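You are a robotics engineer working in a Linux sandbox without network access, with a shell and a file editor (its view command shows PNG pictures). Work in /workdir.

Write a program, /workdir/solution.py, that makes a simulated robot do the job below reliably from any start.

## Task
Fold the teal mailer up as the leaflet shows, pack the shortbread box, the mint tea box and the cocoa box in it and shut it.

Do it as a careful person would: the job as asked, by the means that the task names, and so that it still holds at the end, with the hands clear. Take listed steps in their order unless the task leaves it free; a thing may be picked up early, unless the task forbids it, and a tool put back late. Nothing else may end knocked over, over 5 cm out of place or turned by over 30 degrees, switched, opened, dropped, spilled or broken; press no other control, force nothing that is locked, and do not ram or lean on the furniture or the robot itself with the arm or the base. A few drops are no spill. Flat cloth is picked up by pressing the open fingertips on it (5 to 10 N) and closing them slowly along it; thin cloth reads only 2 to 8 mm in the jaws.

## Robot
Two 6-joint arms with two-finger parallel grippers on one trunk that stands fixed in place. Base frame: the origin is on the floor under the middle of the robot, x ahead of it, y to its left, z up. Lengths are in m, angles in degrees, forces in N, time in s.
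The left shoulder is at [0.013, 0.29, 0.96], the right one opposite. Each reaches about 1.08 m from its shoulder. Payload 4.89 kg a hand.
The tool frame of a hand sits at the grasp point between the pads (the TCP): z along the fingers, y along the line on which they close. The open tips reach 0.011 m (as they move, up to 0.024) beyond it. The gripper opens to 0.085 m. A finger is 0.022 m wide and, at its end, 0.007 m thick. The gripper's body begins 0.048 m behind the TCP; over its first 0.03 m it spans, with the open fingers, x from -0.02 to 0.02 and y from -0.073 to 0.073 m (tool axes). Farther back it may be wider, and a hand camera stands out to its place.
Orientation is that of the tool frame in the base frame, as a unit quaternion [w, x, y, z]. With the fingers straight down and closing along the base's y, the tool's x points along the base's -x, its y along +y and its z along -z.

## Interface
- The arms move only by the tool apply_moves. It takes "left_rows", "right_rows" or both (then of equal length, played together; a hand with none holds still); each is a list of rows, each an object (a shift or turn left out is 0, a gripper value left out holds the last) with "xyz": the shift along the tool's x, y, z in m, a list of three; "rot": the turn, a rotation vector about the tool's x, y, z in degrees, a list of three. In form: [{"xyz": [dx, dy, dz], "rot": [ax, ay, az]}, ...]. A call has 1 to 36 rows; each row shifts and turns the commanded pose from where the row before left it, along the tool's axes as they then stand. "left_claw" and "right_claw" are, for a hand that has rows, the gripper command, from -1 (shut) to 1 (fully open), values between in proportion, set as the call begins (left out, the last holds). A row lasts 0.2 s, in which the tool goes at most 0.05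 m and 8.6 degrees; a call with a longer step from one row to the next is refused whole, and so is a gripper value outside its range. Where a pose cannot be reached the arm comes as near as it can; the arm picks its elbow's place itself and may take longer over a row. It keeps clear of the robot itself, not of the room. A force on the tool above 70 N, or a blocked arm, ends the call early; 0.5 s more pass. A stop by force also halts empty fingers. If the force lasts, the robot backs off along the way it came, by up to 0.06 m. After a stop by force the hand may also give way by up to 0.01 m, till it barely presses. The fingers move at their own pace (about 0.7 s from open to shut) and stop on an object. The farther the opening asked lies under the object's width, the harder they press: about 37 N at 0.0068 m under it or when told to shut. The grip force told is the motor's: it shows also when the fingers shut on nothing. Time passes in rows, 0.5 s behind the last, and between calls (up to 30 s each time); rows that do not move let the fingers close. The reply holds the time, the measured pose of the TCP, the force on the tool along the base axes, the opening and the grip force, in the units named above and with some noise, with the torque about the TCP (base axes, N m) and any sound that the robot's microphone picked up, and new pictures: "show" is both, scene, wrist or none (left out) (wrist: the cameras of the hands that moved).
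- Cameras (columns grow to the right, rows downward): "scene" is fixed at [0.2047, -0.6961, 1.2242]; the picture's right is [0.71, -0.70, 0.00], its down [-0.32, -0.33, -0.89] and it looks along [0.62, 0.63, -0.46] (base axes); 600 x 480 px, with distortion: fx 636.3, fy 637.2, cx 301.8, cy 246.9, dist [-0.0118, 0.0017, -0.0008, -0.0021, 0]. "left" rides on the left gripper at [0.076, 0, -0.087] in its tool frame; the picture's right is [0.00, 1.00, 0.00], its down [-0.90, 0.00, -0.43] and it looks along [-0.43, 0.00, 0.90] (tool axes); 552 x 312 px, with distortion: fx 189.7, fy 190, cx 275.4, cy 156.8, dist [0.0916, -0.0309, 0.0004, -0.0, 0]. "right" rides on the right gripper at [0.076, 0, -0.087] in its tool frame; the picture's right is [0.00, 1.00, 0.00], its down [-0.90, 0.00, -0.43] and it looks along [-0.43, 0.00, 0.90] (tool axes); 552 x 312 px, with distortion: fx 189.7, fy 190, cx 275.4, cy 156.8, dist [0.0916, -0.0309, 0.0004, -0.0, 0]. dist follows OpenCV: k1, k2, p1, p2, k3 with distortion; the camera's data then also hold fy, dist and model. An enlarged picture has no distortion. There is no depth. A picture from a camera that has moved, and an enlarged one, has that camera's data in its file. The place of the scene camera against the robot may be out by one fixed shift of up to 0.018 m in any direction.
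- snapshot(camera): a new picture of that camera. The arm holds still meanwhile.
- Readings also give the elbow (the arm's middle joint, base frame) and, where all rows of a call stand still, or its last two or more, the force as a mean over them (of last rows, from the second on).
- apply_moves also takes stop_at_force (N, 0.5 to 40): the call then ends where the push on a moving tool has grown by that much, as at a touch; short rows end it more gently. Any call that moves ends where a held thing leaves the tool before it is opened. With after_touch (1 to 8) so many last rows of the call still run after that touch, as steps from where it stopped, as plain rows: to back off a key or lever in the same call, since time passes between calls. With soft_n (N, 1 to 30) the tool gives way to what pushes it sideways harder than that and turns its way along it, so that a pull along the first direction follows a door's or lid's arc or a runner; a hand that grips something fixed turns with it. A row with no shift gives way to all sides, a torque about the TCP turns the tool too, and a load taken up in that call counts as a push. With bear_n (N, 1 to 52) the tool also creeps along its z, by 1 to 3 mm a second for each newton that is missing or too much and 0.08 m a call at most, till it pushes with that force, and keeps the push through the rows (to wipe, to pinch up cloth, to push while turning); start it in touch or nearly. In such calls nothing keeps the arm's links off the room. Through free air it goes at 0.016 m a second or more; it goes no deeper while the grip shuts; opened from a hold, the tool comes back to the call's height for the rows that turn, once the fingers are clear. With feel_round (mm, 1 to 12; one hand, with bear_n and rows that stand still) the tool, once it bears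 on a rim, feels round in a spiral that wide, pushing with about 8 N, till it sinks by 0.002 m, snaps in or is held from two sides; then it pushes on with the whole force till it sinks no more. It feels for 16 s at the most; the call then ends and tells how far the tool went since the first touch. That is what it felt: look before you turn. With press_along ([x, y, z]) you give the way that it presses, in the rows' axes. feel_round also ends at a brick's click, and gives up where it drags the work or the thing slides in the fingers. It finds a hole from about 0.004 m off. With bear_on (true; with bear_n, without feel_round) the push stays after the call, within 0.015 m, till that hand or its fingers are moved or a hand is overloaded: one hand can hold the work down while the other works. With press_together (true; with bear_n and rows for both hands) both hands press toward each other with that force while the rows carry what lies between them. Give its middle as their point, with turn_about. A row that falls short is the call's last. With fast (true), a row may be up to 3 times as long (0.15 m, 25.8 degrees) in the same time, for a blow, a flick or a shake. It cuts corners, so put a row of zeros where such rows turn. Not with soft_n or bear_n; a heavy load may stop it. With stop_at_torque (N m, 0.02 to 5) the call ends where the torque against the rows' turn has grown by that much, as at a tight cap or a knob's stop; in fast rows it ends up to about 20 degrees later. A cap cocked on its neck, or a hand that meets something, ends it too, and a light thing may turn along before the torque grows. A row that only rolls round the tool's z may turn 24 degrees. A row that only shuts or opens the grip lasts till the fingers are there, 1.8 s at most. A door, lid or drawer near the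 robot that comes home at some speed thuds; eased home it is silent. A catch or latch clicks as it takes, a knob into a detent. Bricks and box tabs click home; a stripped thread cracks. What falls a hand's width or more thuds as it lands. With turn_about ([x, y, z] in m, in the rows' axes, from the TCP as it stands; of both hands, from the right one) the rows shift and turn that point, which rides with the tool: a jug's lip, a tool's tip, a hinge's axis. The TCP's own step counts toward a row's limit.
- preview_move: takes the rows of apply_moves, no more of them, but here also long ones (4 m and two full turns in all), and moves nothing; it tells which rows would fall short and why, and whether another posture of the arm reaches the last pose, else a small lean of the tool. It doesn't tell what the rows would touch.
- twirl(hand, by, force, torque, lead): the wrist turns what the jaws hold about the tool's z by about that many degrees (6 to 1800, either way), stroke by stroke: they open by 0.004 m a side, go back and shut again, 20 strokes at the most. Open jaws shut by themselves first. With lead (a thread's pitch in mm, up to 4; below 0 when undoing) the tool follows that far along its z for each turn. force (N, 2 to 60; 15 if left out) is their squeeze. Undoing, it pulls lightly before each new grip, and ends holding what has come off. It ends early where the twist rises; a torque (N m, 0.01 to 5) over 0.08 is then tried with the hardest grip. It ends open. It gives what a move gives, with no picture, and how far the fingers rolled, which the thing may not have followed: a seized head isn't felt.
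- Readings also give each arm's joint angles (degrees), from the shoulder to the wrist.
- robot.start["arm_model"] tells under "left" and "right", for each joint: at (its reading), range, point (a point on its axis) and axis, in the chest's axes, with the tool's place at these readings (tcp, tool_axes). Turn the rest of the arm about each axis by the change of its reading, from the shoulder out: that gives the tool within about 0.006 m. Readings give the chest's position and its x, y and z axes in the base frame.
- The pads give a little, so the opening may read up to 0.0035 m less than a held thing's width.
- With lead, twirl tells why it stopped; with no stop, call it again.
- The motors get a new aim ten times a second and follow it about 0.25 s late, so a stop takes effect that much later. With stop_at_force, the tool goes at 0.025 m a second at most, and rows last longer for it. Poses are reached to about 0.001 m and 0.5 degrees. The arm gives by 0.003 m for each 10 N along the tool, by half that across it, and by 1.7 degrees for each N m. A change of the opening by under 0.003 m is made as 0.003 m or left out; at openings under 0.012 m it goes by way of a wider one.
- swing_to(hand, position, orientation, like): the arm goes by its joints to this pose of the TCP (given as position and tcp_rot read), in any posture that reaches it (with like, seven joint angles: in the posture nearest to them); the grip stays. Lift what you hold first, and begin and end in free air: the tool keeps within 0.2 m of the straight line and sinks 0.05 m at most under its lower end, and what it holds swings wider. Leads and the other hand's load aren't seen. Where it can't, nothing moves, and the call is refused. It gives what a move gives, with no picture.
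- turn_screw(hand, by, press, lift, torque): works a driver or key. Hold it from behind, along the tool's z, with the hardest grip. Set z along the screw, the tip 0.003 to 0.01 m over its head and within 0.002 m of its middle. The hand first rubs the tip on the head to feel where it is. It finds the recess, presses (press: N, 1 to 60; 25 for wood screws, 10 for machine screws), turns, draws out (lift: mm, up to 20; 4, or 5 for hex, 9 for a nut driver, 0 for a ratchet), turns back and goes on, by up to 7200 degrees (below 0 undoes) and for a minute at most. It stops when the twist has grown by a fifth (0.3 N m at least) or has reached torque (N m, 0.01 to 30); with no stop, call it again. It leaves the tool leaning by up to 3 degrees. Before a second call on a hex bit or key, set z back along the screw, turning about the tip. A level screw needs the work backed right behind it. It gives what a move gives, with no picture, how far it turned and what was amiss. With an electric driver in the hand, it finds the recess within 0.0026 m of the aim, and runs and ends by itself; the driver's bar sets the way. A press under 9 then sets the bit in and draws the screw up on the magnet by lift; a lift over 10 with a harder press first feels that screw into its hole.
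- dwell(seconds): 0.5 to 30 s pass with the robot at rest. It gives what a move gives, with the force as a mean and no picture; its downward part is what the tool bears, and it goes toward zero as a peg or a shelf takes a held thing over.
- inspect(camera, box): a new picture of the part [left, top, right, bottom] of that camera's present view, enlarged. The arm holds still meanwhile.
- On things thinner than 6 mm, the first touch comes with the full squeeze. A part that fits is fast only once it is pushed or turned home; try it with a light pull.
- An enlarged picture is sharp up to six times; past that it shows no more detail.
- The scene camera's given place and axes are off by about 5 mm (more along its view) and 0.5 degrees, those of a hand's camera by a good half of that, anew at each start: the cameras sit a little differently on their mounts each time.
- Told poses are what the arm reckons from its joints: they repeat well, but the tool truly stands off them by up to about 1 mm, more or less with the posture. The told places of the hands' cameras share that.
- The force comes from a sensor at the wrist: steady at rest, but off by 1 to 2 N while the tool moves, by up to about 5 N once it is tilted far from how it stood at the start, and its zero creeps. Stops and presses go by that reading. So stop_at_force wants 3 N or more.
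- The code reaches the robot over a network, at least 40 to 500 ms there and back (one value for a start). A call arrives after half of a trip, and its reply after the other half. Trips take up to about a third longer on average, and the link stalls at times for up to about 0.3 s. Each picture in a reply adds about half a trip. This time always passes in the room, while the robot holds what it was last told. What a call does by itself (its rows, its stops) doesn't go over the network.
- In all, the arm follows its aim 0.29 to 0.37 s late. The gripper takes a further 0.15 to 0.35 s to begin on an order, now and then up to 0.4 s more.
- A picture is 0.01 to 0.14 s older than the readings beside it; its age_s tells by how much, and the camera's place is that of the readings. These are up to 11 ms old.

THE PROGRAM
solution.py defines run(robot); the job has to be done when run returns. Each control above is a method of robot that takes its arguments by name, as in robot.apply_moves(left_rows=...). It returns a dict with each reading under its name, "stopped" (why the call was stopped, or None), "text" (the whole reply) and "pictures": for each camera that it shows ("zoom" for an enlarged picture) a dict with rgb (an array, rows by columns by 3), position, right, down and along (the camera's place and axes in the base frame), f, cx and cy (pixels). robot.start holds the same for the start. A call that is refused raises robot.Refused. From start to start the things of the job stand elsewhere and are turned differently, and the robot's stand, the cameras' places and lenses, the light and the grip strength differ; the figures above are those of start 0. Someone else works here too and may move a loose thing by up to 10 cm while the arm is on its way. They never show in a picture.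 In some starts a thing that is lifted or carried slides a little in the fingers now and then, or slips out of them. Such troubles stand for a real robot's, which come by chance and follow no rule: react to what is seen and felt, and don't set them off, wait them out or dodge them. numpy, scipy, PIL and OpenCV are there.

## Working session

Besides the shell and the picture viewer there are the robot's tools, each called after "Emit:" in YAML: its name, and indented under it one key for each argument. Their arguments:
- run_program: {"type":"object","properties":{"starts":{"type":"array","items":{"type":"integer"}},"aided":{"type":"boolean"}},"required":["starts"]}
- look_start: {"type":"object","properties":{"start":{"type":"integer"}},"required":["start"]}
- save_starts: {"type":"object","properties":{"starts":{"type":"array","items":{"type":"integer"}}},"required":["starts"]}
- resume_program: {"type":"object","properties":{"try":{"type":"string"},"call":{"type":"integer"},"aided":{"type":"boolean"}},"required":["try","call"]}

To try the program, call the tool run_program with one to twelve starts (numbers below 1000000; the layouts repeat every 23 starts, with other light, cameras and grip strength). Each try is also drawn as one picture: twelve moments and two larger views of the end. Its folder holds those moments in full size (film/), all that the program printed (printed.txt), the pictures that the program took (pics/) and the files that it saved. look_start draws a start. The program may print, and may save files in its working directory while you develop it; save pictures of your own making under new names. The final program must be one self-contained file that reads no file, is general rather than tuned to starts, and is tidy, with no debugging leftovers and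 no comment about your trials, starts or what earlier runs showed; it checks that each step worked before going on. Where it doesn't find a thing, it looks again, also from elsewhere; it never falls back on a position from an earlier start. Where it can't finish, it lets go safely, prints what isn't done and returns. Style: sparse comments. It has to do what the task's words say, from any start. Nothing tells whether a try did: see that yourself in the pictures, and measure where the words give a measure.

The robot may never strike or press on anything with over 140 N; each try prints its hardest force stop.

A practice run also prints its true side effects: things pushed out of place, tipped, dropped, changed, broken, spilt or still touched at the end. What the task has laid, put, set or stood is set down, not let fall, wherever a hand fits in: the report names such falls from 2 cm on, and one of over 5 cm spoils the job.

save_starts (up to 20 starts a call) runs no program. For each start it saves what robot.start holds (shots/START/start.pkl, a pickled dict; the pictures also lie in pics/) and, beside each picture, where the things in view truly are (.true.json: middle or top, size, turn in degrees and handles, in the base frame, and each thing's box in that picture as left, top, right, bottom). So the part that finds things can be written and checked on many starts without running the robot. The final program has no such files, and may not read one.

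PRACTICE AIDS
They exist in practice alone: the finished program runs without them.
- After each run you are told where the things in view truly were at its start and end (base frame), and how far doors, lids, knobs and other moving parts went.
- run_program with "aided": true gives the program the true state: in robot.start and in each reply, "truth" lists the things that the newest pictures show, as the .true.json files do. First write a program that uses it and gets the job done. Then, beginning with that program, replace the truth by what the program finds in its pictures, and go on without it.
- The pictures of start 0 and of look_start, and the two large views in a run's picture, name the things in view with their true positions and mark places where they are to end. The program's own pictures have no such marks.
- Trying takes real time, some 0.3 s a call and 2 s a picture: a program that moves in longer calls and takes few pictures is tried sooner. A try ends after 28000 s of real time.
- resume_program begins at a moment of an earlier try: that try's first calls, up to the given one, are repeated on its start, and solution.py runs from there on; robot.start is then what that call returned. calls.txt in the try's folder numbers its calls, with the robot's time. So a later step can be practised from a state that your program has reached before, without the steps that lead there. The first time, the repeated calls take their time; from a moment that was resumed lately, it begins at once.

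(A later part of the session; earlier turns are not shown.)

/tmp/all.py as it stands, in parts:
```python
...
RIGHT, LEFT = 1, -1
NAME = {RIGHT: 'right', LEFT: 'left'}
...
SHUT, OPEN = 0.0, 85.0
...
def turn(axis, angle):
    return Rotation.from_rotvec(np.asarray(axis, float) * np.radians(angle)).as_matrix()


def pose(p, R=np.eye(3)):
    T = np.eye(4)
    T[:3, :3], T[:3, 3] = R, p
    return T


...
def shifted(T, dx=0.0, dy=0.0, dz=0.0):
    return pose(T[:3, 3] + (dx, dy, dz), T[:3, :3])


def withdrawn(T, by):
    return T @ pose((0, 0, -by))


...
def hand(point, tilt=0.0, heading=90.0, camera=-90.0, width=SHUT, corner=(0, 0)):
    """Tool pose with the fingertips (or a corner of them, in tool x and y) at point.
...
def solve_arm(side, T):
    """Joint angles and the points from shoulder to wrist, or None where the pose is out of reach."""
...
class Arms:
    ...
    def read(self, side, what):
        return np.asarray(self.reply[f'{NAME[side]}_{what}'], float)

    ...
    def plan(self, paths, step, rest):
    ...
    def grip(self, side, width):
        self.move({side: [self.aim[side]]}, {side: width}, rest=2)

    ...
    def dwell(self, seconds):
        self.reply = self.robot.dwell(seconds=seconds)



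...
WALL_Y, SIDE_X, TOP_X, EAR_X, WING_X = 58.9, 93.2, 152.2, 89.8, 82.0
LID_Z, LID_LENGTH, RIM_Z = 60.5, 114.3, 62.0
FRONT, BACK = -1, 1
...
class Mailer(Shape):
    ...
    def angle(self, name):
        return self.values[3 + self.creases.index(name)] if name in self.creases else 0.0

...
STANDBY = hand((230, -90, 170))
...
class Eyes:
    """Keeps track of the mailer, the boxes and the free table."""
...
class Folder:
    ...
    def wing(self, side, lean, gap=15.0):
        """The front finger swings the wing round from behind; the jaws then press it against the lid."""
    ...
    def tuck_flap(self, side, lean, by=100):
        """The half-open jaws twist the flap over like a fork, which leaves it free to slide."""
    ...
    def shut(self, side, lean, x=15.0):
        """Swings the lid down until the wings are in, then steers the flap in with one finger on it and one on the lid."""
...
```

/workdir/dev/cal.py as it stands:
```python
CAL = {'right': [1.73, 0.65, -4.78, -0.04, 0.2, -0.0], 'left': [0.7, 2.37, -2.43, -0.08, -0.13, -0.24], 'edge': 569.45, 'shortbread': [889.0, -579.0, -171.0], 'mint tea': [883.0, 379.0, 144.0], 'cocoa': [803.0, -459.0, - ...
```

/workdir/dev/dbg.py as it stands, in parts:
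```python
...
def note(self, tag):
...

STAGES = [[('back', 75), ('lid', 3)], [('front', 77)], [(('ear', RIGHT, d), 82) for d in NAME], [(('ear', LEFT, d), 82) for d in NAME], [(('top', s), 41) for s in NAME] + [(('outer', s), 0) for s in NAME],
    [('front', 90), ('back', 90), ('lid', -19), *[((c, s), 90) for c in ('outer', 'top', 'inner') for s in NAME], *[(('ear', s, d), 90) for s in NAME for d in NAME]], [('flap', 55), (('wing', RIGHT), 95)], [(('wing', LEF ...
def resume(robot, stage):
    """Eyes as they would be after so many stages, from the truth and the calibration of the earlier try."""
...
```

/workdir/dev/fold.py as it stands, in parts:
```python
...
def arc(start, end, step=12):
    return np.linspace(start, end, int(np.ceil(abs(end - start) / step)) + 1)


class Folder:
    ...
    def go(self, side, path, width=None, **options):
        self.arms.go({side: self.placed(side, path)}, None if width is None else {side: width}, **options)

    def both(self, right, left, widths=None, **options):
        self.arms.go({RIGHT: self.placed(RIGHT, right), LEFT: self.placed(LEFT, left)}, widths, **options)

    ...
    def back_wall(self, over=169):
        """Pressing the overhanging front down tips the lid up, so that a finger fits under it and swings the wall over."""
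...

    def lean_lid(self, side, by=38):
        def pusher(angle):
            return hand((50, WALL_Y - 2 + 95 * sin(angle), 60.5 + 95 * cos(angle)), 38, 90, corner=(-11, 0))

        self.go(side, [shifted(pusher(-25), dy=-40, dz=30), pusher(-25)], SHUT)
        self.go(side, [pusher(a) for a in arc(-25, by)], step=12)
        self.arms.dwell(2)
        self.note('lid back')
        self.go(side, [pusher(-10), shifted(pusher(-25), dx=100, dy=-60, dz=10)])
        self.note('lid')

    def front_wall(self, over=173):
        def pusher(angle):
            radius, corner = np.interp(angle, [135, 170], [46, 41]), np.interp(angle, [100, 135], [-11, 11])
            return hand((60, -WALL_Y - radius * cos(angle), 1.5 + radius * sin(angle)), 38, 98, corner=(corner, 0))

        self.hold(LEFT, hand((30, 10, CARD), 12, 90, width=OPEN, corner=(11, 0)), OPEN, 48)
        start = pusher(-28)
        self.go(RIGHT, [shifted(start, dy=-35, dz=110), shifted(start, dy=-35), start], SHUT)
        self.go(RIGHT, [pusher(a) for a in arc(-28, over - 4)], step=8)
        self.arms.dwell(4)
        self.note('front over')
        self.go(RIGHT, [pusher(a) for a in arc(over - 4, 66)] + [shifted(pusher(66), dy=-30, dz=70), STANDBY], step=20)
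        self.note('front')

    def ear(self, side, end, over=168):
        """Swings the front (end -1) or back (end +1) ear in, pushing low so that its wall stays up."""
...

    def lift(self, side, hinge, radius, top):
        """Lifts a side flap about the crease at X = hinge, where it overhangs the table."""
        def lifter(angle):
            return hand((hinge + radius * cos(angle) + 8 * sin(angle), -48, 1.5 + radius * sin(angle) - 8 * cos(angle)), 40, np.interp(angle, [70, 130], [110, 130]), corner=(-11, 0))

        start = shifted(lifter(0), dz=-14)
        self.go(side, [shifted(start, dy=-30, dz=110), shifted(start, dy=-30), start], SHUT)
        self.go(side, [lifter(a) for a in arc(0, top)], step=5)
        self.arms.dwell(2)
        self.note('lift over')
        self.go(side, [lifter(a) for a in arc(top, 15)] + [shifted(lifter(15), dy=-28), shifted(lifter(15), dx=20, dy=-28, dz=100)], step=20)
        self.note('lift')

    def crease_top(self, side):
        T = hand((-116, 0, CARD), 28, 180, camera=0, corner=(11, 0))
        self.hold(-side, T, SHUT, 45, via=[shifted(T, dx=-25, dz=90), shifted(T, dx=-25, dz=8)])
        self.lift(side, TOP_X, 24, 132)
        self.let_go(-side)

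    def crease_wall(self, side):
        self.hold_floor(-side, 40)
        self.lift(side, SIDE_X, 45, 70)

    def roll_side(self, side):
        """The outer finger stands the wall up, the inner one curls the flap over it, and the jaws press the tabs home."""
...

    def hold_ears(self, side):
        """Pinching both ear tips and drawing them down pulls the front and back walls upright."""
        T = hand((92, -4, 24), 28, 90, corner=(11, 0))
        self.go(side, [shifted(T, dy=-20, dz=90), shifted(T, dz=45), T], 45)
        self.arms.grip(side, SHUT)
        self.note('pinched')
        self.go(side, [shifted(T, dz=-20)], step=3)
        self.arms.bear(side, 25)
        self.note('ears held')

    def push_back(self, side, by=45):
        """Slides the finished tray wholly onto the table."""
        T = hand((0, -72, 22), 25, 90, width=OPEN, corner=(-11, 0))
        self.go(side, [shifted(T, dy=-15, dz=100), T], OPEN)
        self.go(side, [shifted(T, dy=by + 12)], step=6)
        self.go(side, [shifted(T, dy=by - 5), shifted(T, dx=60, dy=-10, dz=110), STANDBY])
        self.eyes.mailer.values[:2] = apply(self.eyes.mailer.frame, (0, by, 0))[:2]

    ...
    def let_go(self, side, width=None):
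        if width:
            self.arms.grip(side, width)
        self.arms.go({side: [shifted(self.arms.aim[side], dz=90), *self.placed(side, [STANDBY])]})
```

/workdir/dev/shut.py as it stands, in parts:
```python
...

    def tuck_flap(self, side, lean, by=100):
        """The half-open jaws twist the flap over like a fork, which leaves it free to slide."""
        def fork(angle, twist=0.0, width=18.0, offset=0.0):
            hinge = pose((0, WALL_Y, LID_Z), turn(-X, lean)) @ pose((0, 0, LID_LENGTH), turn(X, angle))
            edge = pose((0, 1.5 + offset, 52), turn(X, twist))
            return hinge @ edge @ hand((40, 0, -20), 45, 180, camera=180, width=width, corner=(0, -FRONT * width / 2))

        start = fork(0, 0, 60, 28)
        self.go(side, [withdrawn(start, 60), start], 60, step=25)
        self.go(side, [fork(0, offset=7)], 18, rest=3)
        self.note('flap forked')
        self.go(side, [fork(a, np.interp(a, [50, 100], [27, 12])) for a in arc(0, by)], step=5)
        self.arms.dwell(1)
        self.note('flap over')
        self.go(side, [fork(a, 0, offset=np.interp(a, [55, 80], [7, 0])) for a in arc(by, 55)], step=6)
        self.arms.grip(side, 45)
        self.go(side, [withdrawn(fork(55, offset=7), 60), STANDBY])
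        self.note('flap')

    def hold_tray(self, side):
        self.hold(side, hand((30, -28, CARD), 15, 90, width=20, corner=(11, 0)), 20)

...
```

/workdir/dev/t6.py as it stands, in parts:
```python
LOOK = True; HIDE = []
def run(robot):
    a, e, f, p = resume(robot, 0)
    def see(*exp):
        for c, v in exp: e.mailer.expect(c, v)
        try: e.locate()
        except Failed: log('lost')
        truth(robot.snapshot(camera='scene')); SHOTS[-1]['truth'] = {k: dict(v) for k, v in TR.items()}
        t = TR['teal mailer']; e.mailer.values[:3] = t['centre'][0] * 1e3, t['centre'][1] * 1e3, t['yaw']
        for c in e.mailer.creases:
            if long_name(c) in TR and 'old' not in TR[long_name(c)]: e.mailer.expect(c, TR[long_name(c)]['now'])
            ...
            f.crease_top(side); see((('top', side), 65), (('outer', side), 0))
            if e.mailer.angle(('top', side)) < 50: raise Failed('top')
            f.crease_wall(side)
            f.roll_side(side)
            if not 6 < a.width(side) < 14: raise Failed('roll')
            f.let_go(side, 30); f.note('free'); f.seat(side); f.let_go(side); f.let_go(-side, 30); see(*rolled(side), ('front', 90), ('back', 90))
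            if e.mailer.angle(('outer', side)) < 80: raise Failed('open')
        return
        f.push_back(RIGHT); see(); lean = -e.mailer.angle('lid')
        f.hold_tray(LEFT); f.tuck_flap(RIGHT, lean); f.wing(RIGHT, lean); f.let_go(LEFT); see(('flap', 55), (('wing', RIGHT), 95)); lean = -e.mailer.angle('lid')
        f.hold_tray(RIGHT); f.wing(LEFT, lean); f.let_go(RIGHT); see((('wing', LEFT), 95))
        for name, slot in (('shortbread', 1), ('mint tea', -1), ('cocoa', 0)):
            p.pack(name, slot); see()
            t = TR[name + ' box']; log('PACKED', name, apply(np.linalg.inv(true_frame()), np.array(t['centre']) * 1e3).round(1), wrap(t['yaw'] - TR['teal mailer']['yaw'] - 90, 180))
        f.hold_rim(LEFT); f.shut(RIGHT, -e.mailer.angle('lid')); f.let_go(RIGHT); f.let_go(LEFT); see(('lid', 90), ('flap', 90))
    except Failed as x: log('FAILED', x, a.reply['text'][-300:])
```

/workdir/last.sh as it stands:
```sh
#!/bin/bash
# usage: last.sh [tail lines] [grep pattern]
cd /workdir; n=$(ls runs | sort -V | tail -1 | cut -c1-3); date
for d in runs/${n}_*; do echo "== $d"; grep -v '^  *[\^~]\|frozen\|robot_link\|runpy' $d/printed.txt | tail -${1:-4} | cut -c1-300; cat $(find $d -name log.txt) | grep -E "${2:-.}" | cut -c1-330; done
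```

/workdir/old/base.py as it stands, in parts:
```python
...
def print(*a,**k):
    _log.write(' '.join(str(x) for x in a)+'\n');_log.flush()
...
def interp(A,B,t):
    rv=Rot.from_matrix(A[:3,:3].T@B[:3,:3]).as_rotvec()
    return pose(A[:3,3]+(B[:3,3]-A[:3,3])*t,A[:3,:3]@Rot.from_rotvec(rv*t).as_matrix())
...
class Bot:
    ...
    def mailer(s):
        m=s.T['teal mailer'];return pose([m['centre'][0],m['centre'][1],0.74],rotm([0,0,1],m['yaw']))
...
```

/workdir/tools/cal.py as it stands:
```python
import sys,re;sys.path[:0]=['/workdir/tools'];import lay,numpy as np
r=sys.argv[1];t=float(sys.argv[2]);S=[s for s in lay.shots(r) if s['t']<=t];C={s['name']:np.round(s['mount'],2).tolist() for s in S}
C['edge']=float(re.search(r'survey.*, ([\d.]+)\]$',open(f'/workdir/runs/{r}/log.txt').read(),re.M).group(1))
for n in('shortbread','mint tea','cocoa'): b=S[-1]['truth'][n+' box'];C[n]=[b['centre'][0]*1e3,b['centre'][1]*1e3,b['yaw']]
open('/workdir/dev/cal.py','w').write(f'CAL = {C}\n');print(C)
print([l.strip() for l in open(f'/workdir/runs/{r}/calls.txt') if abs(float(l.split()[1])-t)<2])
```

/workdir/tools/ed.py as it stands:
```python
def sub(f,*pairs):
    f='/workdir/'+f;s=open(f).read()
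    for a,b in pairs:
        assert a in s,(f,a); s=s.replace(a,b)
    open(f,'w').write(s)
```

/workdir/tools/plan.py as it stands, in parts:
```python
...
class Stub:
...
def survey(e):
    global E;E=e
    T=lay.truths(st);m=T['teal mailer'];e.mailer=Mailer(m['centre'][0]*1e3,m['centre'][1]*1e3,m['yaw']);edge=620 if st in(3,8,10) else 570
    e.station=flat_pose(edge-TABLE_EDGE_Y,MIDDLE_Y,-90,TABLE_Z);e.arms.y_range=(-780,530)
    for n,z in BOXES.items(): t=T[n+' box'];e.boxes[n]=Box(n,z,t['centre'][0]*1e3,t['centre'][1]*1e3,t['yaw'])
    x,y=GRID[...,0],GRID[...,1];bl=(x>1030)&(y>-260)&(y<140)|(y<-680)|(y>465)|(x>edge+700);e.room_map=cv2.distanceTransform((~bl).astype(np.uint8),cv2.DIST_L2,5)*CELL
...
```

```bash
cd /workdir && ./last.sh 3 | cut -c1-200 | grep -v "^chest\|joints allow\|elbow" | grep -v "seesaw\|back 30\|back up" | sed 's/tilt 0 //; s/ [lr][fb]e=\(8[6-9]\|9[0-3]\) / /g;s/ [lr][fb]e=\(8[6-9]\|9[0-3]\) / /g; s/ l=-1[12] / /; s/  */ /g'
```

```text
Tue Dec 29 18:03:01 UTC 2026
== runs/038_start5
 124.8 held off [ 0. -1.] 0.0 | bw=8 l=6 | L [-3. -0. 34.] 86 R [-1. 1. -3.] 0 
 144.7 back over off [ 0. -2.] 0.0 | bw=158 lbe=-68 l=-26 rbe=-68 | L [-2. -1. 34.] 86 R [-1. 9. 16.] 0 
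 153.4 back off [-1. -6.] 0.0 | bw=89 lbe=-36 l=-10 rbe=-36 | L [0. 1. 2.] 85 R [-0. 1. 0.] 0 
 156.3 locate [599.2, -40.4, -90.0] err [0.2, -0.4, 0.0] bw=87/89? l=-9/-10 rbe=-38/-36? lbe=-38/-36? 0.97
 156.3 TRUE off [0. 0.] 0.0 | l=-10 | L [1. 1. 1.] 85 R [-0. 1. -1.] 85 
 178.5 front over off [1. 1.] 0.0 | bw=89 fw=160 lbe=-36 lfe=-74 l=-10 rbe=-36 rfe=-74 | L [-6. -8. 46.] 86 R [-1. 2. 15.] 0 
 184.4 front off [1. 1.] 0.0 | bw=89 fw=92 lbe=-36 lfe=-40 l=-10 rbe=-36 | L [-6. -8. 47.] 86 R [ 0. 1. -0.] 0 
 189.7 locate [600.4, -40.6, -89.8] err [0.4, 0.4, 0.2] bw=88/89? l=-10/-10 rbe=-38/-36? lbe=-38/-36? fw=91/92 rfe=-38/-40 lfe=-38/-40 0.96
 189.7 TRUE off [0. 0.] 0.0 | fw=92 lfe=-40 l=-10 rfe=-40 | L [0. 1. 0.] 85 R [ 0. 0. -1.] 85 
 210.2 ear over off [0. 0.] 0.0 | bw=87 fw=85 lbe=-36 lfe=-40 l=-10 rbe=-36 rfe=170 | L [-1. -4. 31.] 22 R [-0. 2. -2.] 0 
 214.2 ear off [0. 0.] 0.0 | bw=87 fw=85 lbe=-36 lfe=-40 l=-10 rfe=96 | L [-1. -4. 31.] 21 R [-1. 1. -3.] 0 
 227.0 ear over off [0. 1.] 0.0 | bw=81 fw=85 lbe=-36 lfe=-40 l=-10 rbe=165 rfe=96 | L [-3. -3. 31.] 21 R [-1. -0. -3.] 0 
 231.0 ear off [0. 1.] 0.0 | bw=81 fw=85 lbe=-36 lfe=-40 l=-10 rfe=96 | L [-3. -3. 30.] 21 R [-1. 1. -3.] 0 
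 240.6 locate [600.9, -41.1, -89.8] err [-0.1, -0.1, 0.2] bw=80/81? l=-8/-10 rbe=93/93 lbe=-38/-36? fw=91/85 rfe=92/96 lfe=-42/-40 0.94
 240.6 TRUE off [0. 0.] 0.0 | fw=85 lfe=-40 l=-10 rfe=96 | L [-0. 1. 1.] 85 R [ 0. 1. -1.] 85 
 262.9 ear over off [0. 0.] 0.0 | bw=81 fw=85 lbe=-36 lfe=166 l=-10 rfe=96 | L [-1. 2. -1.] 0 R [ 2. -4. 29.] 21 
 267.0 ear off [0. 0.] 0.0 | bw=81 fw=85 lfe=94 l=-10 rfe=96 | L [-0. 2. -1.] 0 R [ 2. -4. 30.] 21 
 279.8 ear over off [0. 0.] 0.0 | bw=80 fw=85 lbe=168 lfe=94 rfe=96 | L [-0. 0. -0.] 0 R [ 0. -3. 29.] 21 
 284.7 ear off [0. 0.] 0.0 | bw=80 fw=85 lbe=95 lfe=94 l=-10 rfe=96 | L [-1. 1. -1.] 0 R [-0. -3. 29.] 21 
 294.2 locate [601.6, -40.7, -89.8] err [0.6, 0.3, 0.2] bw=79/80? l=-7/-10 rbe=93/93 lbe=94/95 fw=85/85 rfe=96/96 lfe=92/94 0.97
 294.2 TRUE off [0. 0.] 0.0 | fw=85 lbe=95 lfe=94 l=-10 rfe=96 | L [0. 1. 1.] 85 R [-0. 0. -1.] 85 
 312.0 lift over off [0. 1.] 0.0 | bw=81 fw=85 lbe=108 lfe=109 liw=7 lwt=116 l=-10 rfe=96 | L [-6. -0. 2.] 0 R [ 3. -10. 45.] 0 
 316.9 lift off [0. 1.] 0.0 | bw=81 fw=85 lbe=108 lfe=109 lwt=65 l=-10 rfe=96 | L [0. 1. 1.] 0 R [ 3. -9. 44.] 0 
 324.3 locate [602.3, -42.2, -89.8] err [0.3, -0.2, 0.2] bw=79/81? l=-7/-10 rbe=92/93 lbe=96/95 fw=85/85 rfe=96/96 lfe=94/94 lwt=68/65 low=-1/-0? 0.98
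 324.3 TRUE off [0. 0.] 0.0 | fw=85 lbe=95 lfe=94 lwt=65 l=-10 rfe=96 | L [-0. 0. 0.] 85 R [ 0. 0. -1.] 85 
 340.4 lift over off [0. 0.] 0.0 | bw=81 fw=85 lbe=95 lfe=94 low=76 lwt=65 l=-10 rfe=96 | L [-1. -0. 0.] 0 R [ 1. -5. 39.] 22 
 345.3 lift off [0. 0.] 0.0 | bw=81 fw=85 lbe=95 lfe=94 lwt=65 l=-10 rfe=96 | L [1. 1. 1.] 0 R [ 1. -4. 39.] 22 
 348.4 under off [0. 1.] 0.0 | bw=81 fw=85 lbe=95 lfe=94 low=40 lwt=65 l=-10 rfe=96 | L [ 0. 2. -1.] 50 R [ 1. -5. 39.] 22 
 352.6 up off [0. 1.] 0.0 | bw=81 fw=85 lbe=95 lfe=94 liw=2 low=88 lwt=66 rfe=96 | L [-2. 1. -2.] 50 R [ 1. -4. 39.] 22 
 355.9 topped off [0. 1.] 0.0 | bw=82 fw=85 lbe=99 lfe=99 liw=34 low=91 lwt=74 rfe=96 | L [-1. 2. 4.] 50 R [ 0. -4. 39.] 22 
 363.8 low off [0. 1.] 0.0 | bw=85 fw=85 liw=66 low=89 lwt=95 rfe=96 | L [5. 2. 1.] 26 R [ 1. -4. 39.] 22 
 366.7 closing off [0. 1.] 0.0 | bw=85 fw=85 liw=97 low=89 lwt=74 rfe=96 | L [5. 3. 1.] 17 R [ 1. -4. 39.] 22 
 370.3 closing off [0. 1.] 0.0 | bw=87 fw=88 liw=99 low=90 lwt=81 rfe=96 | L [1. 2. 1.] 10 R [ 1. -4. 39.] 22 
 372.8 squeezed off [0. 1.] 0.0 | bw=87 fw=88 liw=99 low=90 lwt=82 rfe=96 | L [-2. 0. 1.] 9 R [ 1. -4. 39.] 21 
 375.6 down off [0. 1.] 0.0 | bw=87 fw=88 liw=99 low=90 lwt=82 rfe=96 | L [ 2. -4. 24.] 14 R [ 0. -3. 38.] 21 
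 379.6 held off [0. 1.] 0.0 | bw=87 fw=88 liw=98 low=90 lwt=82 rfe=96 | L [-3. -1. 20.] 9 R [ 1. -4. 38.] 21 
 384.1 free off [0. 1.] 0.0 | bw=87 fw=88 liw=97 low=90 lwt=82 rfe=96 | L [0. 1. 1.] 30 R [ 1. -4. 38.] 21 
 389.4 seated off [0. 1.] 0.0 | bw=88 fw=88 liw=86 low=90 lwt=95 rfe=96 | L [-2. -7. 36.] 0 R [ 0. -4. 40.] 21 
 402.1 locate [603.5, -42.2, -89.9] err [0.5, -0.2, 0.1] bw=86/88? l=-9/-12 rbe=93/93 lbe=90/90 fw=89/88 rfe=96/96 lfe=90/90 lwt=90/95 low=90/90 liw=90/85 0.95
 402.1 TRUE off [0. 0.] 0.0 | fw=88 liw=85 low=90 lwt=95 rfe=96 | L [0. 1. 0.] 85 R [-0. 0. -2.] 85 
 420.7 lift over off [0. 0.] 0.0 | bw=88 fw=89 liw=85 lwt=95 rbe=108 rfe=113 riw=8 rwt=116 | L [-5. -8. 44.] 0 R [ 4. -1. -1.] 0 
 425.6 lift off [0. 0.] 0.0 | bw=88 fw=89 liw=85 lwt=95 rbe=108 rfe=113 rwt=64 | L [-5. -7. 43.] 0 R [-1. -0. -2.] 0 
 432.1 locate [603.7, -41.5, -89.7] err [0.7, -0.5, 0.3] bw=86/88? l=-9/-12 rbe=93/93 lbe=89/90? fw=89/89 rfe=96/96 lfe=90/90? lwt=95/95 low=89/90 liw=85/85 rwt=66/64? row=-0/-0? 0.95
 432.1 TRUE off [0. 0.] 0.0 | fw=89 liw=85 low=90 lwt=95 rfe=96 | L [0. 1. 1.] 85 R [ 0. -0. -2.] 85 
 448.2 lift over off [0. 1.] 1.0 | bw=88 fw=89 liw=85 low=90 lwt=95 rfe=96 row=77 rwt=64 | L [-0. -5. 40.] 21 R [ 1. -2. -2.] 0 
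 452.1 lift off [0. 1.] 1.0 | bw=88 fw=89 liw=85 low=90 lwt=95 rfe=96 rwt=64 | L [-1. -5. 40.] 21 R [-1. -0. -2.] 0 
 455.2 under off [0. 1.] 1.0 | bw=88 fw=89 liw=85 low=90 lwt=95 rfe=96 row=40 rwt=64 | L [-0. -5. 40.] 21 R [-0. 1. -2.] 50 
 459.5 up off [0. 1.] 1.0 | bw=88 fw=89 liw=85 low=90 lwt=95 rfe=96 riw=2 row=88 rwt=66 | L [ 0. -4. 40.] 21 R [ 1. 1. -4.] 50 
 462.8 topped off [0. 1.] 1.0 | bw=88 fw=89 liw=85 low=90 lwt=95 rfe=96 riw=9 row=90 rwt=98 | L [ 0. -4. 39.] 21 R [ 2. -2. 2.] 50 
 472.2 low off [0. 2.] 1.0 | bw=88 fw=89 liw=85 low=90 lwt=95 riw=62 row=89 rwt=98 | L [-0. -4. 39.] 21 R [0. 5. 4.] 27 
 475.1 closing off [0. 2.] 1.0 | bw=88 fw=89 liw=85 low=90 lwt=95 riw=87 row=89 rwt=81 | L [ 0. -4. 39.] 21 R [-2. 0. 7.] 20 
 477.9 closing off [0. 2.] 1.0 | bw=88 fw=89 liw=85 low=90 lwt=95 riw=100 row=89 rwt=73 | L [-0. -4. 39.] 21 R [-2. 1. 7.] 16 
 479.9 squeezed off [0. 2.] 1.0 | bw=88 fw=88 liw=85 low=90 lwt=95 riw=108 row=90 rwt=73 | L [-0. -4. 39.] 21 R [4. 3. 7.] 10 
 482.8 down off [0. 2.] 1.0 | bw=88 fw=88 liw=85 low=90 lwt=95 riw=101 row=90 rwt=80 | L [ 0. -2. 38.] 21 R [ 1. -4. 29.] 14 
 486.7 held off [0. 2.] 1.0 | bw=88 fw=89 liw=85 low=90 lwt=95 riw=99 row=90 rwt=81 | L [-0. -3. 39.] 21 R [ 5. -0. 19.] 10 
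 491.9 free off [0. 2.] 1.0 | bw=88 fw=89 liw=85 low=90 lwt=95 riw=98 row=90 rwt=81 | L [-0. -4. 39.] 21 R [ 0. 0. -1.] 30 
 497.2 seated off [0. 2.] 1.0 | bw=88 fw=89 liw=85 low=90 lwt=95 riw=86 row=90 rwt=95 | L [ 0. -2. 38.] 21 R [ 2. -8. 34.] 0 
 509.9 locate [605.4, -41.4, -89.6] err [0.4, -0.4, -0.6] bw=87/88? l=-9/-12 rbe=90/90? lbe=89/90? fw=89/89 rfe=90/90 lfe=90/90? lwt=95/95 low=90/90 liw=85/85 rwt=90/95 row=89/90 riw=90/86 0.93
 509.9 TRUE off [0. 0.] -0.0 | fw=89 liw=85 low=90 lwt=95 riw=86 row=90 rwt=95 | L [0. 1. 1.] 85 R [-0. -0. -2.] 85 
```

View /workdir/runs/038_start5/film.png

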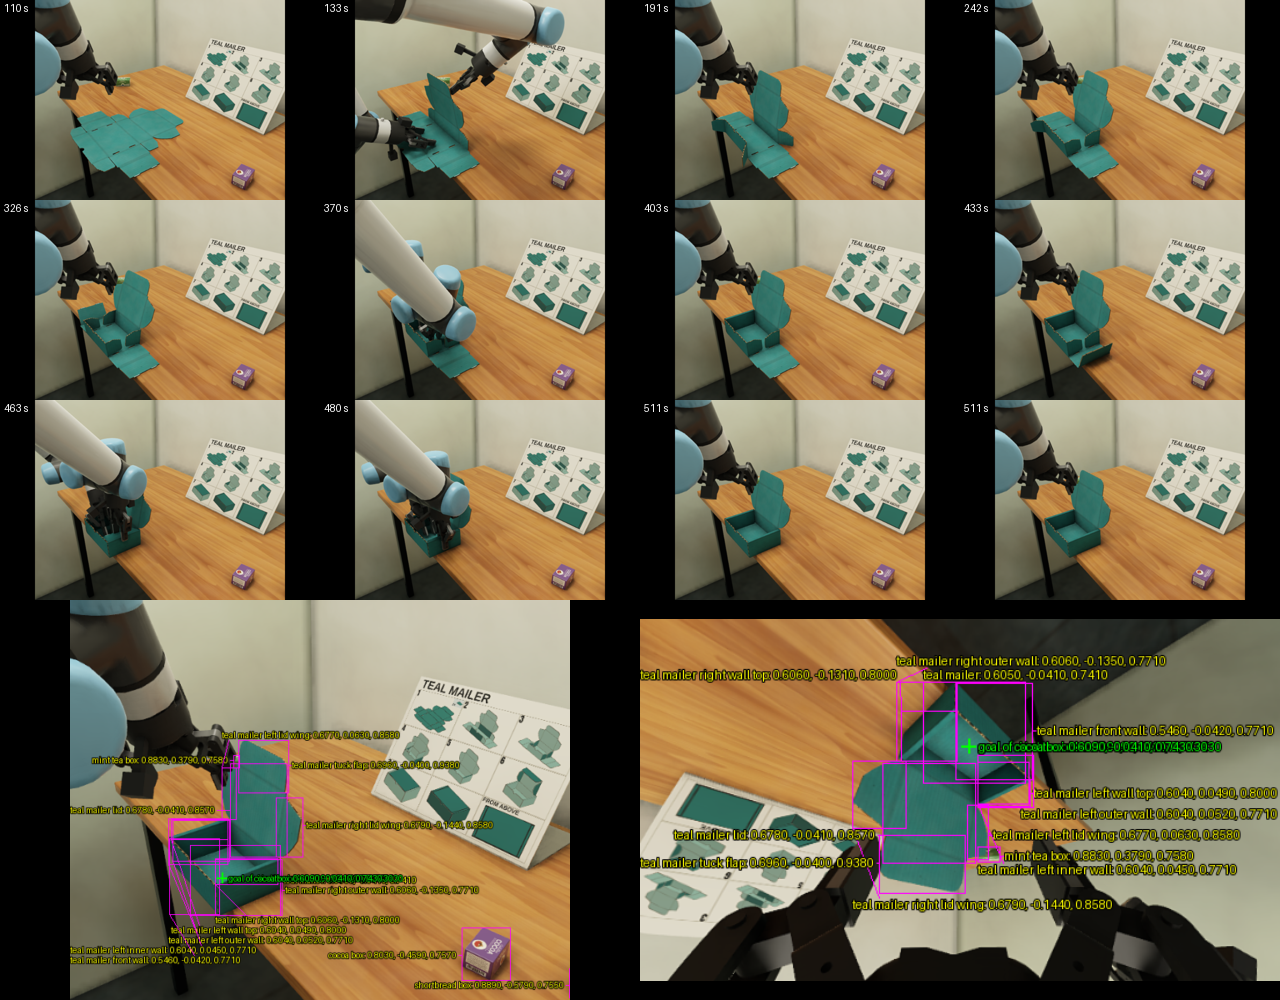

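```bash
cd /workdir && cat > tools/margins.py <<'E'
"""arm-to-table margin of each folding step"""
import sys,os;sys.argv=['x','core','shape','see','eyes','port','fold','shut','dbg','starts=[]']
exec(open('/workdir/tools/plan.py').read())
def table_gap(side,T,edge):
    P=np.vstack([solve_arm(side,T)[1],T[:3,3]-60*T[:3,2]]);out=[]
    for i in range(4):
        Q=np.linspace(P[i],P[i+1],12);dx=np.maximum(edge-Q[:,0],0);dz=np.maximum(Q[:,2]-740,0)+np.maximum(705-Q[:,2],0);out.append(np.hypot(dx,dz).min())
    return out
for edge in(570,620):
  for back in (0,45):
    st=3 if edge==620 else 0;r=Stub();a=Arms(r);e=Eyes(a);e.survey();f=Folder(a,e);f.both([STANDBY],[STANDBY]) if 0 else None
    e.mailer=Mailer(edge+34+back,-40,-90);f.both([STANDBY],[STANDBY]);G=[];plan=a.plan
    def spy(paths,step,rest):
        tr=plan(paths,step,rest)
        for s,P in tr.items(): G.extend(table_gap(s,T,edge) for T in P if solve_arm(s,T))
        return tr
    a.plan=spy;print('edge',edge,'back',back)
    for c in (['back_wall()','front_wall()','ear(1,-1)','ear(1,1)','crease_top(1)','crease_wall(1)','roll_side(1)'] if not back else [])+['tuck_flap(1,11)','tuck_flap(1,19)','wing(1,11)','shut(1,15)']:
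        G.clear();r.gap=999;r.ymax=0
        try: eval('f.'+c);f.both([STANDBY],[STANDBY])
        except Failed as x: print(x)
        print('  %-16s'%c,np.min(G,0),'arms %.0f'%r.gap)
E
python3 tools/margins.py
```

```text
edge 570 back 0
  back_wall()      [152. 152. 148.  57.] arms 55
  front_wall()     [233. 233. 245.  73.] arms 100
  ear(1,-1)        [216. 214. 182.  65.] arms 348
  ear(1,1)         [171. 171. 169.  65.] arms 366
  crease_top(1)    [216. 216. 222.  80.] arms 79
  crease_wall(1)   [232. 232. 238.  81.] arms 164
  roll_side(1)     [248. 239. 202.  83.] arms 313
the right hand cannot reach [638. -97. 907.]
  tuck_flap(1,11)  [ 99.  99. 104. 162.] arms 335
  tuck_flap(1,19)  [ 98.  98. 103. 165.] arms 318
  wing(1,11)       [243. 243. 194. 127.] arms 334
  shut(1,15)       [315. 315. 323. 143.] arms 245
edge 570 back 45
  tuck_flap(1,11)  [ 48.  48.  52. 142.] arms 312
  tuck_flap(1,19)  [ 69.  69.  72. 162.] arms 318
  wing(1,11)       [242. 242. 194. 127.] arms 334
  shut(1,15)       [307. 307. 318. 143.] arms 245
edge 620 back 0
  back_wall()      [151. 151. 148.  57.] arms 55
  front_wall()     [234. 234. 245.  73.] arms 100
  ear(1,-1)        [215. 213. 182.  65.] arms 348
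  ear(1,1)         [171. 171. 169.  65.] arms 366
  crease_top(1)    [217. 217. 223.  80.] arms 79
  crease_wall(1)   [233. 233. 239.  81.] arms 164
  roll_side(1)     [245. 237. 202.  83.] arms 313
  tuck_flap(1,11)  [ 85.  85.  89. 151.] arms 312
  tuck_flap(1,19)  [ 99.  99. 103. 165.] arms 318
  wing(1,11)       [242. 242. 194. 127.] arms 334
  shut(1,15)       [317. 317. 323. 143.] arms 245
edge 620 back 45
  tuck_flap(1,11)  [ 48.  48.  51. 142.] arms 312
  tuck_flap(1,19)  [ 69.  69.  72. 162.] arms 318
  wing(1,11)       [241. 241. 194. 127.] arms 334
  shut(1,15)       [307. 307. 318. 143.] arms 245
```

```bash
cd /workdir && python3 - <<'E'
import sys;sys.path[:0]=['tools']
from ed import sub
s=open('dev/shut.py').read()
a=s.index("    def tuck_flap");b=s.index("    def hold_tray")
s=s[:a]+'''    def tuck_flap(self, side, lean, back=38, by=100):
        """The half-open jaws, as a fork, lean the lid back and twist the flap over."""
        def fork(lean, angle=0.0, twist=0.0, width=18.0, offset=7.0):
            hinge = pose((0, WALL_Y, LID_Z), turn(-X, lean)) @ pose((0, 0, LID_LENGTH), turn(X, angle))
            edge = pose((0, 1.5 + offset, 52), turn(X, twist))
            return hinge @ edge @ hand((40, 0, -20), 45, 180, camera=180, width=width, corner=(0, -FRONT * width / 2))

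        start = fork(lean, width=60, offset=28)
        self.go(side, [withdrawn(start, 60), start], 60, step=25)
        self.go(side, [fork(lean)], 18, rest=3)
        self.go(side, [fork(a, offset=15) for a in arc(lean, back + 2)], step=10)
        self.note('flap forked')
        self.go(side, [fork(back - 4, a, np.interp(a, [50, 100], [27, 12]), offset=0) for a in arc(0, by)], step=5)
        self.arms.dwell(1)
        self.note('flap over')
        self.go(side, [fork(np.interp(a, [55, by], [20, back - 4]), a, offset=np.interp(a, [55, 80], [7, 0])) for a in arc(by, 55)], step=6)
        self.arms.grip(side, 45)
        self.go(side, [withdrawn(fork(20, 55), 60), STANDBY])
        self.note('flap')

'''+s[b:]
open('dev/shut.py','w').write(s)
sub('dev/fold.py',("    def lift(self, side, hinge",'''    def straighten(self, side, end):
        """Folding the ears leans their wall outward; a push from outside stands it up again."""
        def pusher(x, out):
            return hand((x, end * (WALL_Y + 12 + out), 30), 50, 180, camera=270)

        self.go(side, [shifted(pusher(150, 35), dz=70), pusher(150, 35), pusher(62, 30)], SHUT)
        self.go(side, [pusher(62, -1.5)], step=6, rest=3)
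        self.note('straight')
        self.go(side, [pusher(62, 30), pusher(150, 35), shifted(pusher(150, 35), dz=70)])

    def lift(self, side, hinge'''))
s=open('dev/fold.py').read()
a=s.index("    def lean_lid");b=s.index("    def front_wall");s=s[:a]+s[b:]
a=s.index("    def hold_ears");b=s.index("    def push_back");s=s[:a]+s[b:]
open('dev/fold.py','w').write(s)
sub('tools/margins.py',("'tuck_flap(1,11)','tuck_flap(1,19)'","'tuck_flap(1,11)'"),("'back_wall()','front_wall()','ear(1,-1)','ear(1,1)','crease_top(1)','crease_wall(1)','roll_side(1)'","'straighten(1,1)','straighten(1,-1)','straighten(-1,1)'"),("(0,45)","(-8,0,45)"),("if not back","if back==0"))
E
python3 tools/margins.py; grep -n "" runs/038_start5/calls.txt | tail -5
```

```text
edge 570 back -8
  tuck_flap(1,11)  [132. 132. 135. 177.] arms 328
  wing(1,11)       [244. 244. 194. 127.] arms 334
  shut(1,15)       [317. 317. 323. 143.] arms 245
edge 570 back 0
  straighten(1,1)  [205. 205. 201.  84.] arms 379
  straighten(1,-1) [249. 246. 204.  91.] arms 344
  straighten(-1,1) [190. 190. 190.  84.] arms 379
  tuck_flap(1,11)  [128. 128. 130. 177.] arms 328
  wing(1,11)       [243. 243. 194. 127.] arms 334
  shut(1,15)       [315. 315. 323. 143.] arms 245
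edge 570 back 45
  tuck_flap(1,11)  [109. 109. 110. 177.] arms 328
  wing(1,11)       [242. 242. 194. 127.] arms 334
  shut(1,15)       [307. 307. 318. 143.] arms 245
edge 620 back -8
  tuck_flap(1,11)  [132. 132. 135. 177.] arms 328
  wing(1,11)       [242. 242. 194. 127.] arms 334
  shut(1,15)       [319. 319. 323. 143.] arms 245
edge 620 back 0
  straighten(1,1)  [204. 204. 201.  84.] arms 379
  straighten(1,-1) [249. 246. 204.  91.] arms 344
  straighten(-1,1) [190. 190. 190.  84.] arms 379
the right hand cannot reach [823. -97. 921.]
  tuck_flap(1,11)  [382. 382. 323. 220.] arms 335
  wing(1,11)       [242. 242. 194. 127.] arms 334
  shut(1,15)       [317. 317. 323. 143.] arms 245
edge 620 back 45
the right hand cannot reach [868. -97. 921.]
  tuck_flap(1,11)  [379. 394. 345. 234.] arms 335
  wing(1,11)       [241. 241. 194. 127.] arms 334
  shut(1,15)       [307. 307. 318. 143.] arms 245
269:269 509.9 s apply_moves
270:270 510.1 s snapshot
271:271 510.4 s snapshot
272:272 511.0 s snapshot
273:273 511.3 s snapshot
```

```bash
cd /workdir && python3 - <<'E'
import sys;sys.path[:0]=['tools']
from ed import sub
sub('dev/shut.py',("""        self.go(side, [fork(a, offset=15) for a in arc(lean, back + 2)], step=10)
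""",""),("fork(back - 4, a, np.interp(a, [50, 100], [27, 12]), offset=0)","fork(np.interp(a, [0, 80], [lean, back]), a, np.interp(a, [50, 100], [27, 12]), offset=0)"),("[20, back - 4]","[20, back]"))
E
python3 tools/margins.py | grep -v "wing\|shut\|straighten"
python3 tools/cal.py 031_start5 109.7 >/dev/null
python3 - <<'E'
import sys;sys.path[:0]=['tools']
from ed import sub
sub('dev/dbg.py',("STAGES = [[('back', 75), ('lid', 3)], [('front', 77)], [(('ear', RIGHT, d), 82) for d in NAME], [(('ear', LEFT, d), 82) for d in NAME], [(('top', s), 41) for s in NAME] + [(('outer', s), 0) for s in NAME],\n    [('front', 90), ('back', 90), ('lid', -19),","STAGES = [[('back', 89), ('lid', -11)], [('front', 90)], [(('ear', RIGHT, d), 93) for d in NAME], [(('ear', LEFT, d), 93) for d in NAME], [],\n    [('front', 90), ('back', 90),"))
s=open('dev/t6.py').read()
a=s.index("        f.both([STANDBY]");b=s.index("        f.push_back")
s=s[:a]+s[b:]
s=s.replace("resume(robot, 0)","resume(robot, 6)").replace("HIDE = []","HIDE = 'lbe lfe rbe rfe low row liw riw lwt rwt fw'.split()")
s=s.replace("lean = -e.mailer.angle('lid')\n        f.hold_tray(LEFT); f.tuck_flap(RIGHT, lean); f.wing(RIGHT, lean); f.let_go(LEFT); see(('flap', 55), (('wing', RIGHT), 95)); lean = -e.mailer.angle('lid')\n        f.hold_tray(RIGHT); f.wing(LEFT, lean); f.let_go(RIGHT); see((('wing', LEFT), 95))",
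"lean = lambda: 90 - e.mailer.angle('lid') - e.mailer.angle('back')\n        f.hold_tray(LEFT); f.tuck_flap(RIGHT, lean()); f.let_go(LEFT); see(('flap', 55), ('lid', -19))\n        for side in NAME: f.hold_tray(-side); f.wing(side, lean()); f.let_go(-side); see((('wing', side), 95))").replace("f.shut(RIGHT, -e.mailer.angle('lid'))","f.shut(RIGHT, lean())")
open('dev/t6.py','w').write(s);print(s[-1300:])
E
./mk.sh core shape see eyes port fold shut dbg cal t6
```

```text
edge 570 back -8
  tuck_flap(1,11)  [140. 140. 142. 178.] arms 328
edge 570 back 0
  tuck_flap(1,11)  [135. 135. 138. 178.] arms 328
edge 570 back 45
  tuck_flap(1,11)  [120. 120. 121. 178.] arms 328
edge 620 back -8
  tuck_flap(1,11)  [140. 140. 142. 178.] arms 328
edge 620 back 0
  tuck_flap(1,11)  [136. 136. 138. 178.] arms 328
edge 620 back 45
  tuck_flap(1,11)  [120. 120. 121. 178.] arms 328
      truth(robot.snapshot(camera='scene')); SHOTS[-1]['truth'] = {k: dict(v) for k, v in TR.items()}
        t = TR['teal mailer']; e.mailer.values[:3] = t['centre'][0] * 1e3, t['centre'][1] * 1e3, t['yaw']
        for c in e.mailer.creases:
            if long_name(c) in TR and 'old' not in TR[long_name(c)]: e.mailer.expect(c, TR[long_name(c)]['now'])
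        f.note('TRUE')
    try:
        def rolled(s): return *[((c, s), 90) for c in ('outer', 'top', 'inner')], *[(('ear', s, d), 90) for d in NAME]
        f.push_back(RIGHT); see(); lean = lambda: 90 - e.mailer.angle('lid') - e.mailer.angle('back')
        f.hold_tray(LEFT); f.tuck_flap(RIGHT, lean()); f.let_go(LEFT); see(('flap', 55), ('lid', -19))
        for side in NAME: f.hold_tray(-side); f.wing(side, lean()); f.let_go(-side); see((('wing', side), 95))
        for name, slot in (('shortbread', 1), ('mint tea', -1), ('cocoa', 0)):
            p.pack(name, slot); see()
            t = TR[name + ' box']; log('PACKED', name, apply(np.linalg.inv(true_frame()), np.array(t['centre']) * 1e3).round(1), wrap(t['yaw'] - TR['teal mailer']['yaw'] - 90, 180))
        f.hold_rim(LEFT); f.shut(RIGHT, lean()); f.let_go(RIGHT); f.let_go(LEFT); see(('lid', 90), ('flap', 90))
    except Failed as x: log('FAILED', x, a.reply['text'][-300:])
```

Emit:
resume_program:
  try: "038_start5"
  call: 273
  aided: true

```text
start 5: the program ran to its end; ended at 844 s after 182 calls; force stops 0; side effects: none; picture: runs/039_start5/film.png
truly, at the start (base frame, m): teal mailer middle [0.777, -0.161, 0.741], turned -2.0 degrees; shortbread box middle [0.935, -0.372, 0.755], turned -171.0 degrees; teal mailer inside top [0.777, -0.157, 0.743], turned -2.0 degrees; mint tea box middle [0.88, 0.201, 0.758], turned 144.0 degrees; cocoa box middle [0.797, -0.382, 0.757], turned -166.0 degrees; teal mailer left lid wing middle [0.679, 0.019, 0.741], turned to 0.0 degrees (shut 90.0, open 0.0); teal mailer left front ear middle [0.659, -0.245, 0.741], turned to -0.0 degrees (shut 90.0, open 0.0); teal mailer left back ear middle [0.664, -0.07, 0.741], turned to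 0.0 degrees (shut 90.0, open 0.0); teal mailer tuck flap middle [0.785, 0.097, 0.741], turned to -0.0 degrees (shut 90.0, open 0.0); teal mailer lid middle [0.783, 0.014, 0.741], turned to -0.0 degrees (shut 90.0, open 0.0); teal mailer left inner wall middle [0.589, -0.155, 0.741], turned to -0.0 degrees (shut 90.0, open 0.0); teal mailer left wall top middle [0.621, -0.156, 0.741], turned to -0.0 degrees (shut 90.0, open 0.0); teal mailer left outer wall middle [0.654, -0.157, 0.741], turned to -0.0 degrees (shut 90.0, open 0.0)
truly, at the end (base frame, m): teal mailer left wall top middle [0.648, 0.054, 0.8], turned to 94.4 degrees (shut 90.0, open 0.0); teal mailer right wall top middle [0.655, -0.126, 0.8], turned to 94.6 degrees (shut 90.0, open 0.0); teal mailer left lid wing middle [0.647, 0.043, 0.78], turned to 96.8 degrees (shut 90.0, open 0.0); teal mailer right lid wing middle [0.653, -0.116, 0.78], turned to 95.8 degrees (shut 90.0, open 0.0); teal mailer left outer wall middle [0.648, 0.057, 0.771], turned to 89.6 degrees (shut 90.0, open 0.0); teal mailer tuck flap middle [0.595, -0.038, 0.776], turned to 91.6 degrees (shut 90.0, open 0.0); teal mailer right outer wall middle [0.655, -0.129, 0.771], turned to 89.6 degrees (shut 90.0, open 0.0); teal mailer lid middle [0.652, -0.036, 0.801], turned to 87.9 degrees (shut 90.0, open 0.0); teal mailer front wall middle [0.592, -0.038, 0.771], turned to 89.2 degrees (shut 90.0, open 0.0); teal mailer back wall middle [0.71, -0.034, 0.771], turned to 91.2 degrees (shut 90.0, open 0.0)
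truly, parts that move: teal mailer left lid wing turns from 90 (shut) to 0 (open) degrees: 0 at the start, 0 to 164.2 on the way, 96.8 at the end; teal mailer left front ear turns from 90 (shut) to 0 (open) degrees: -0 at the start, -74.2 to 166.5 on the way, 89.5 at the end; teal mailer left back ear turns from 90 (shut) to 0 (open) degrees: 0 at the start, -68.5 to 168.4 on the way, 89.5 at the end; teal mailer tuck flap turns from 90 (shut) to 0 (open) degrees: -0 at the start, -0 to 104.6 on the way, 91.6 at the end; teal mailer lid turns from 90 (shut) to 0 (open) degrees: -0 at the start, -26.3 to 87.9 on the way, 87.9 at the end; teal mailer left inner wall turns from 90 (shut) to 0 (open) degrees: -0 at the start, -0 to 99 on the way, 84.9 at the end; teal mailer left wall top turns from 90 (shut) to 0 (open) degrees: -0 at the start, -0 to 116.2 on the way, 94.4 at the end; teal mailer left outer wall turns from 90 (shut) to 0 (open) degrees: -0 at the start, -0 to 91 on the way, 89.6 at the end
```

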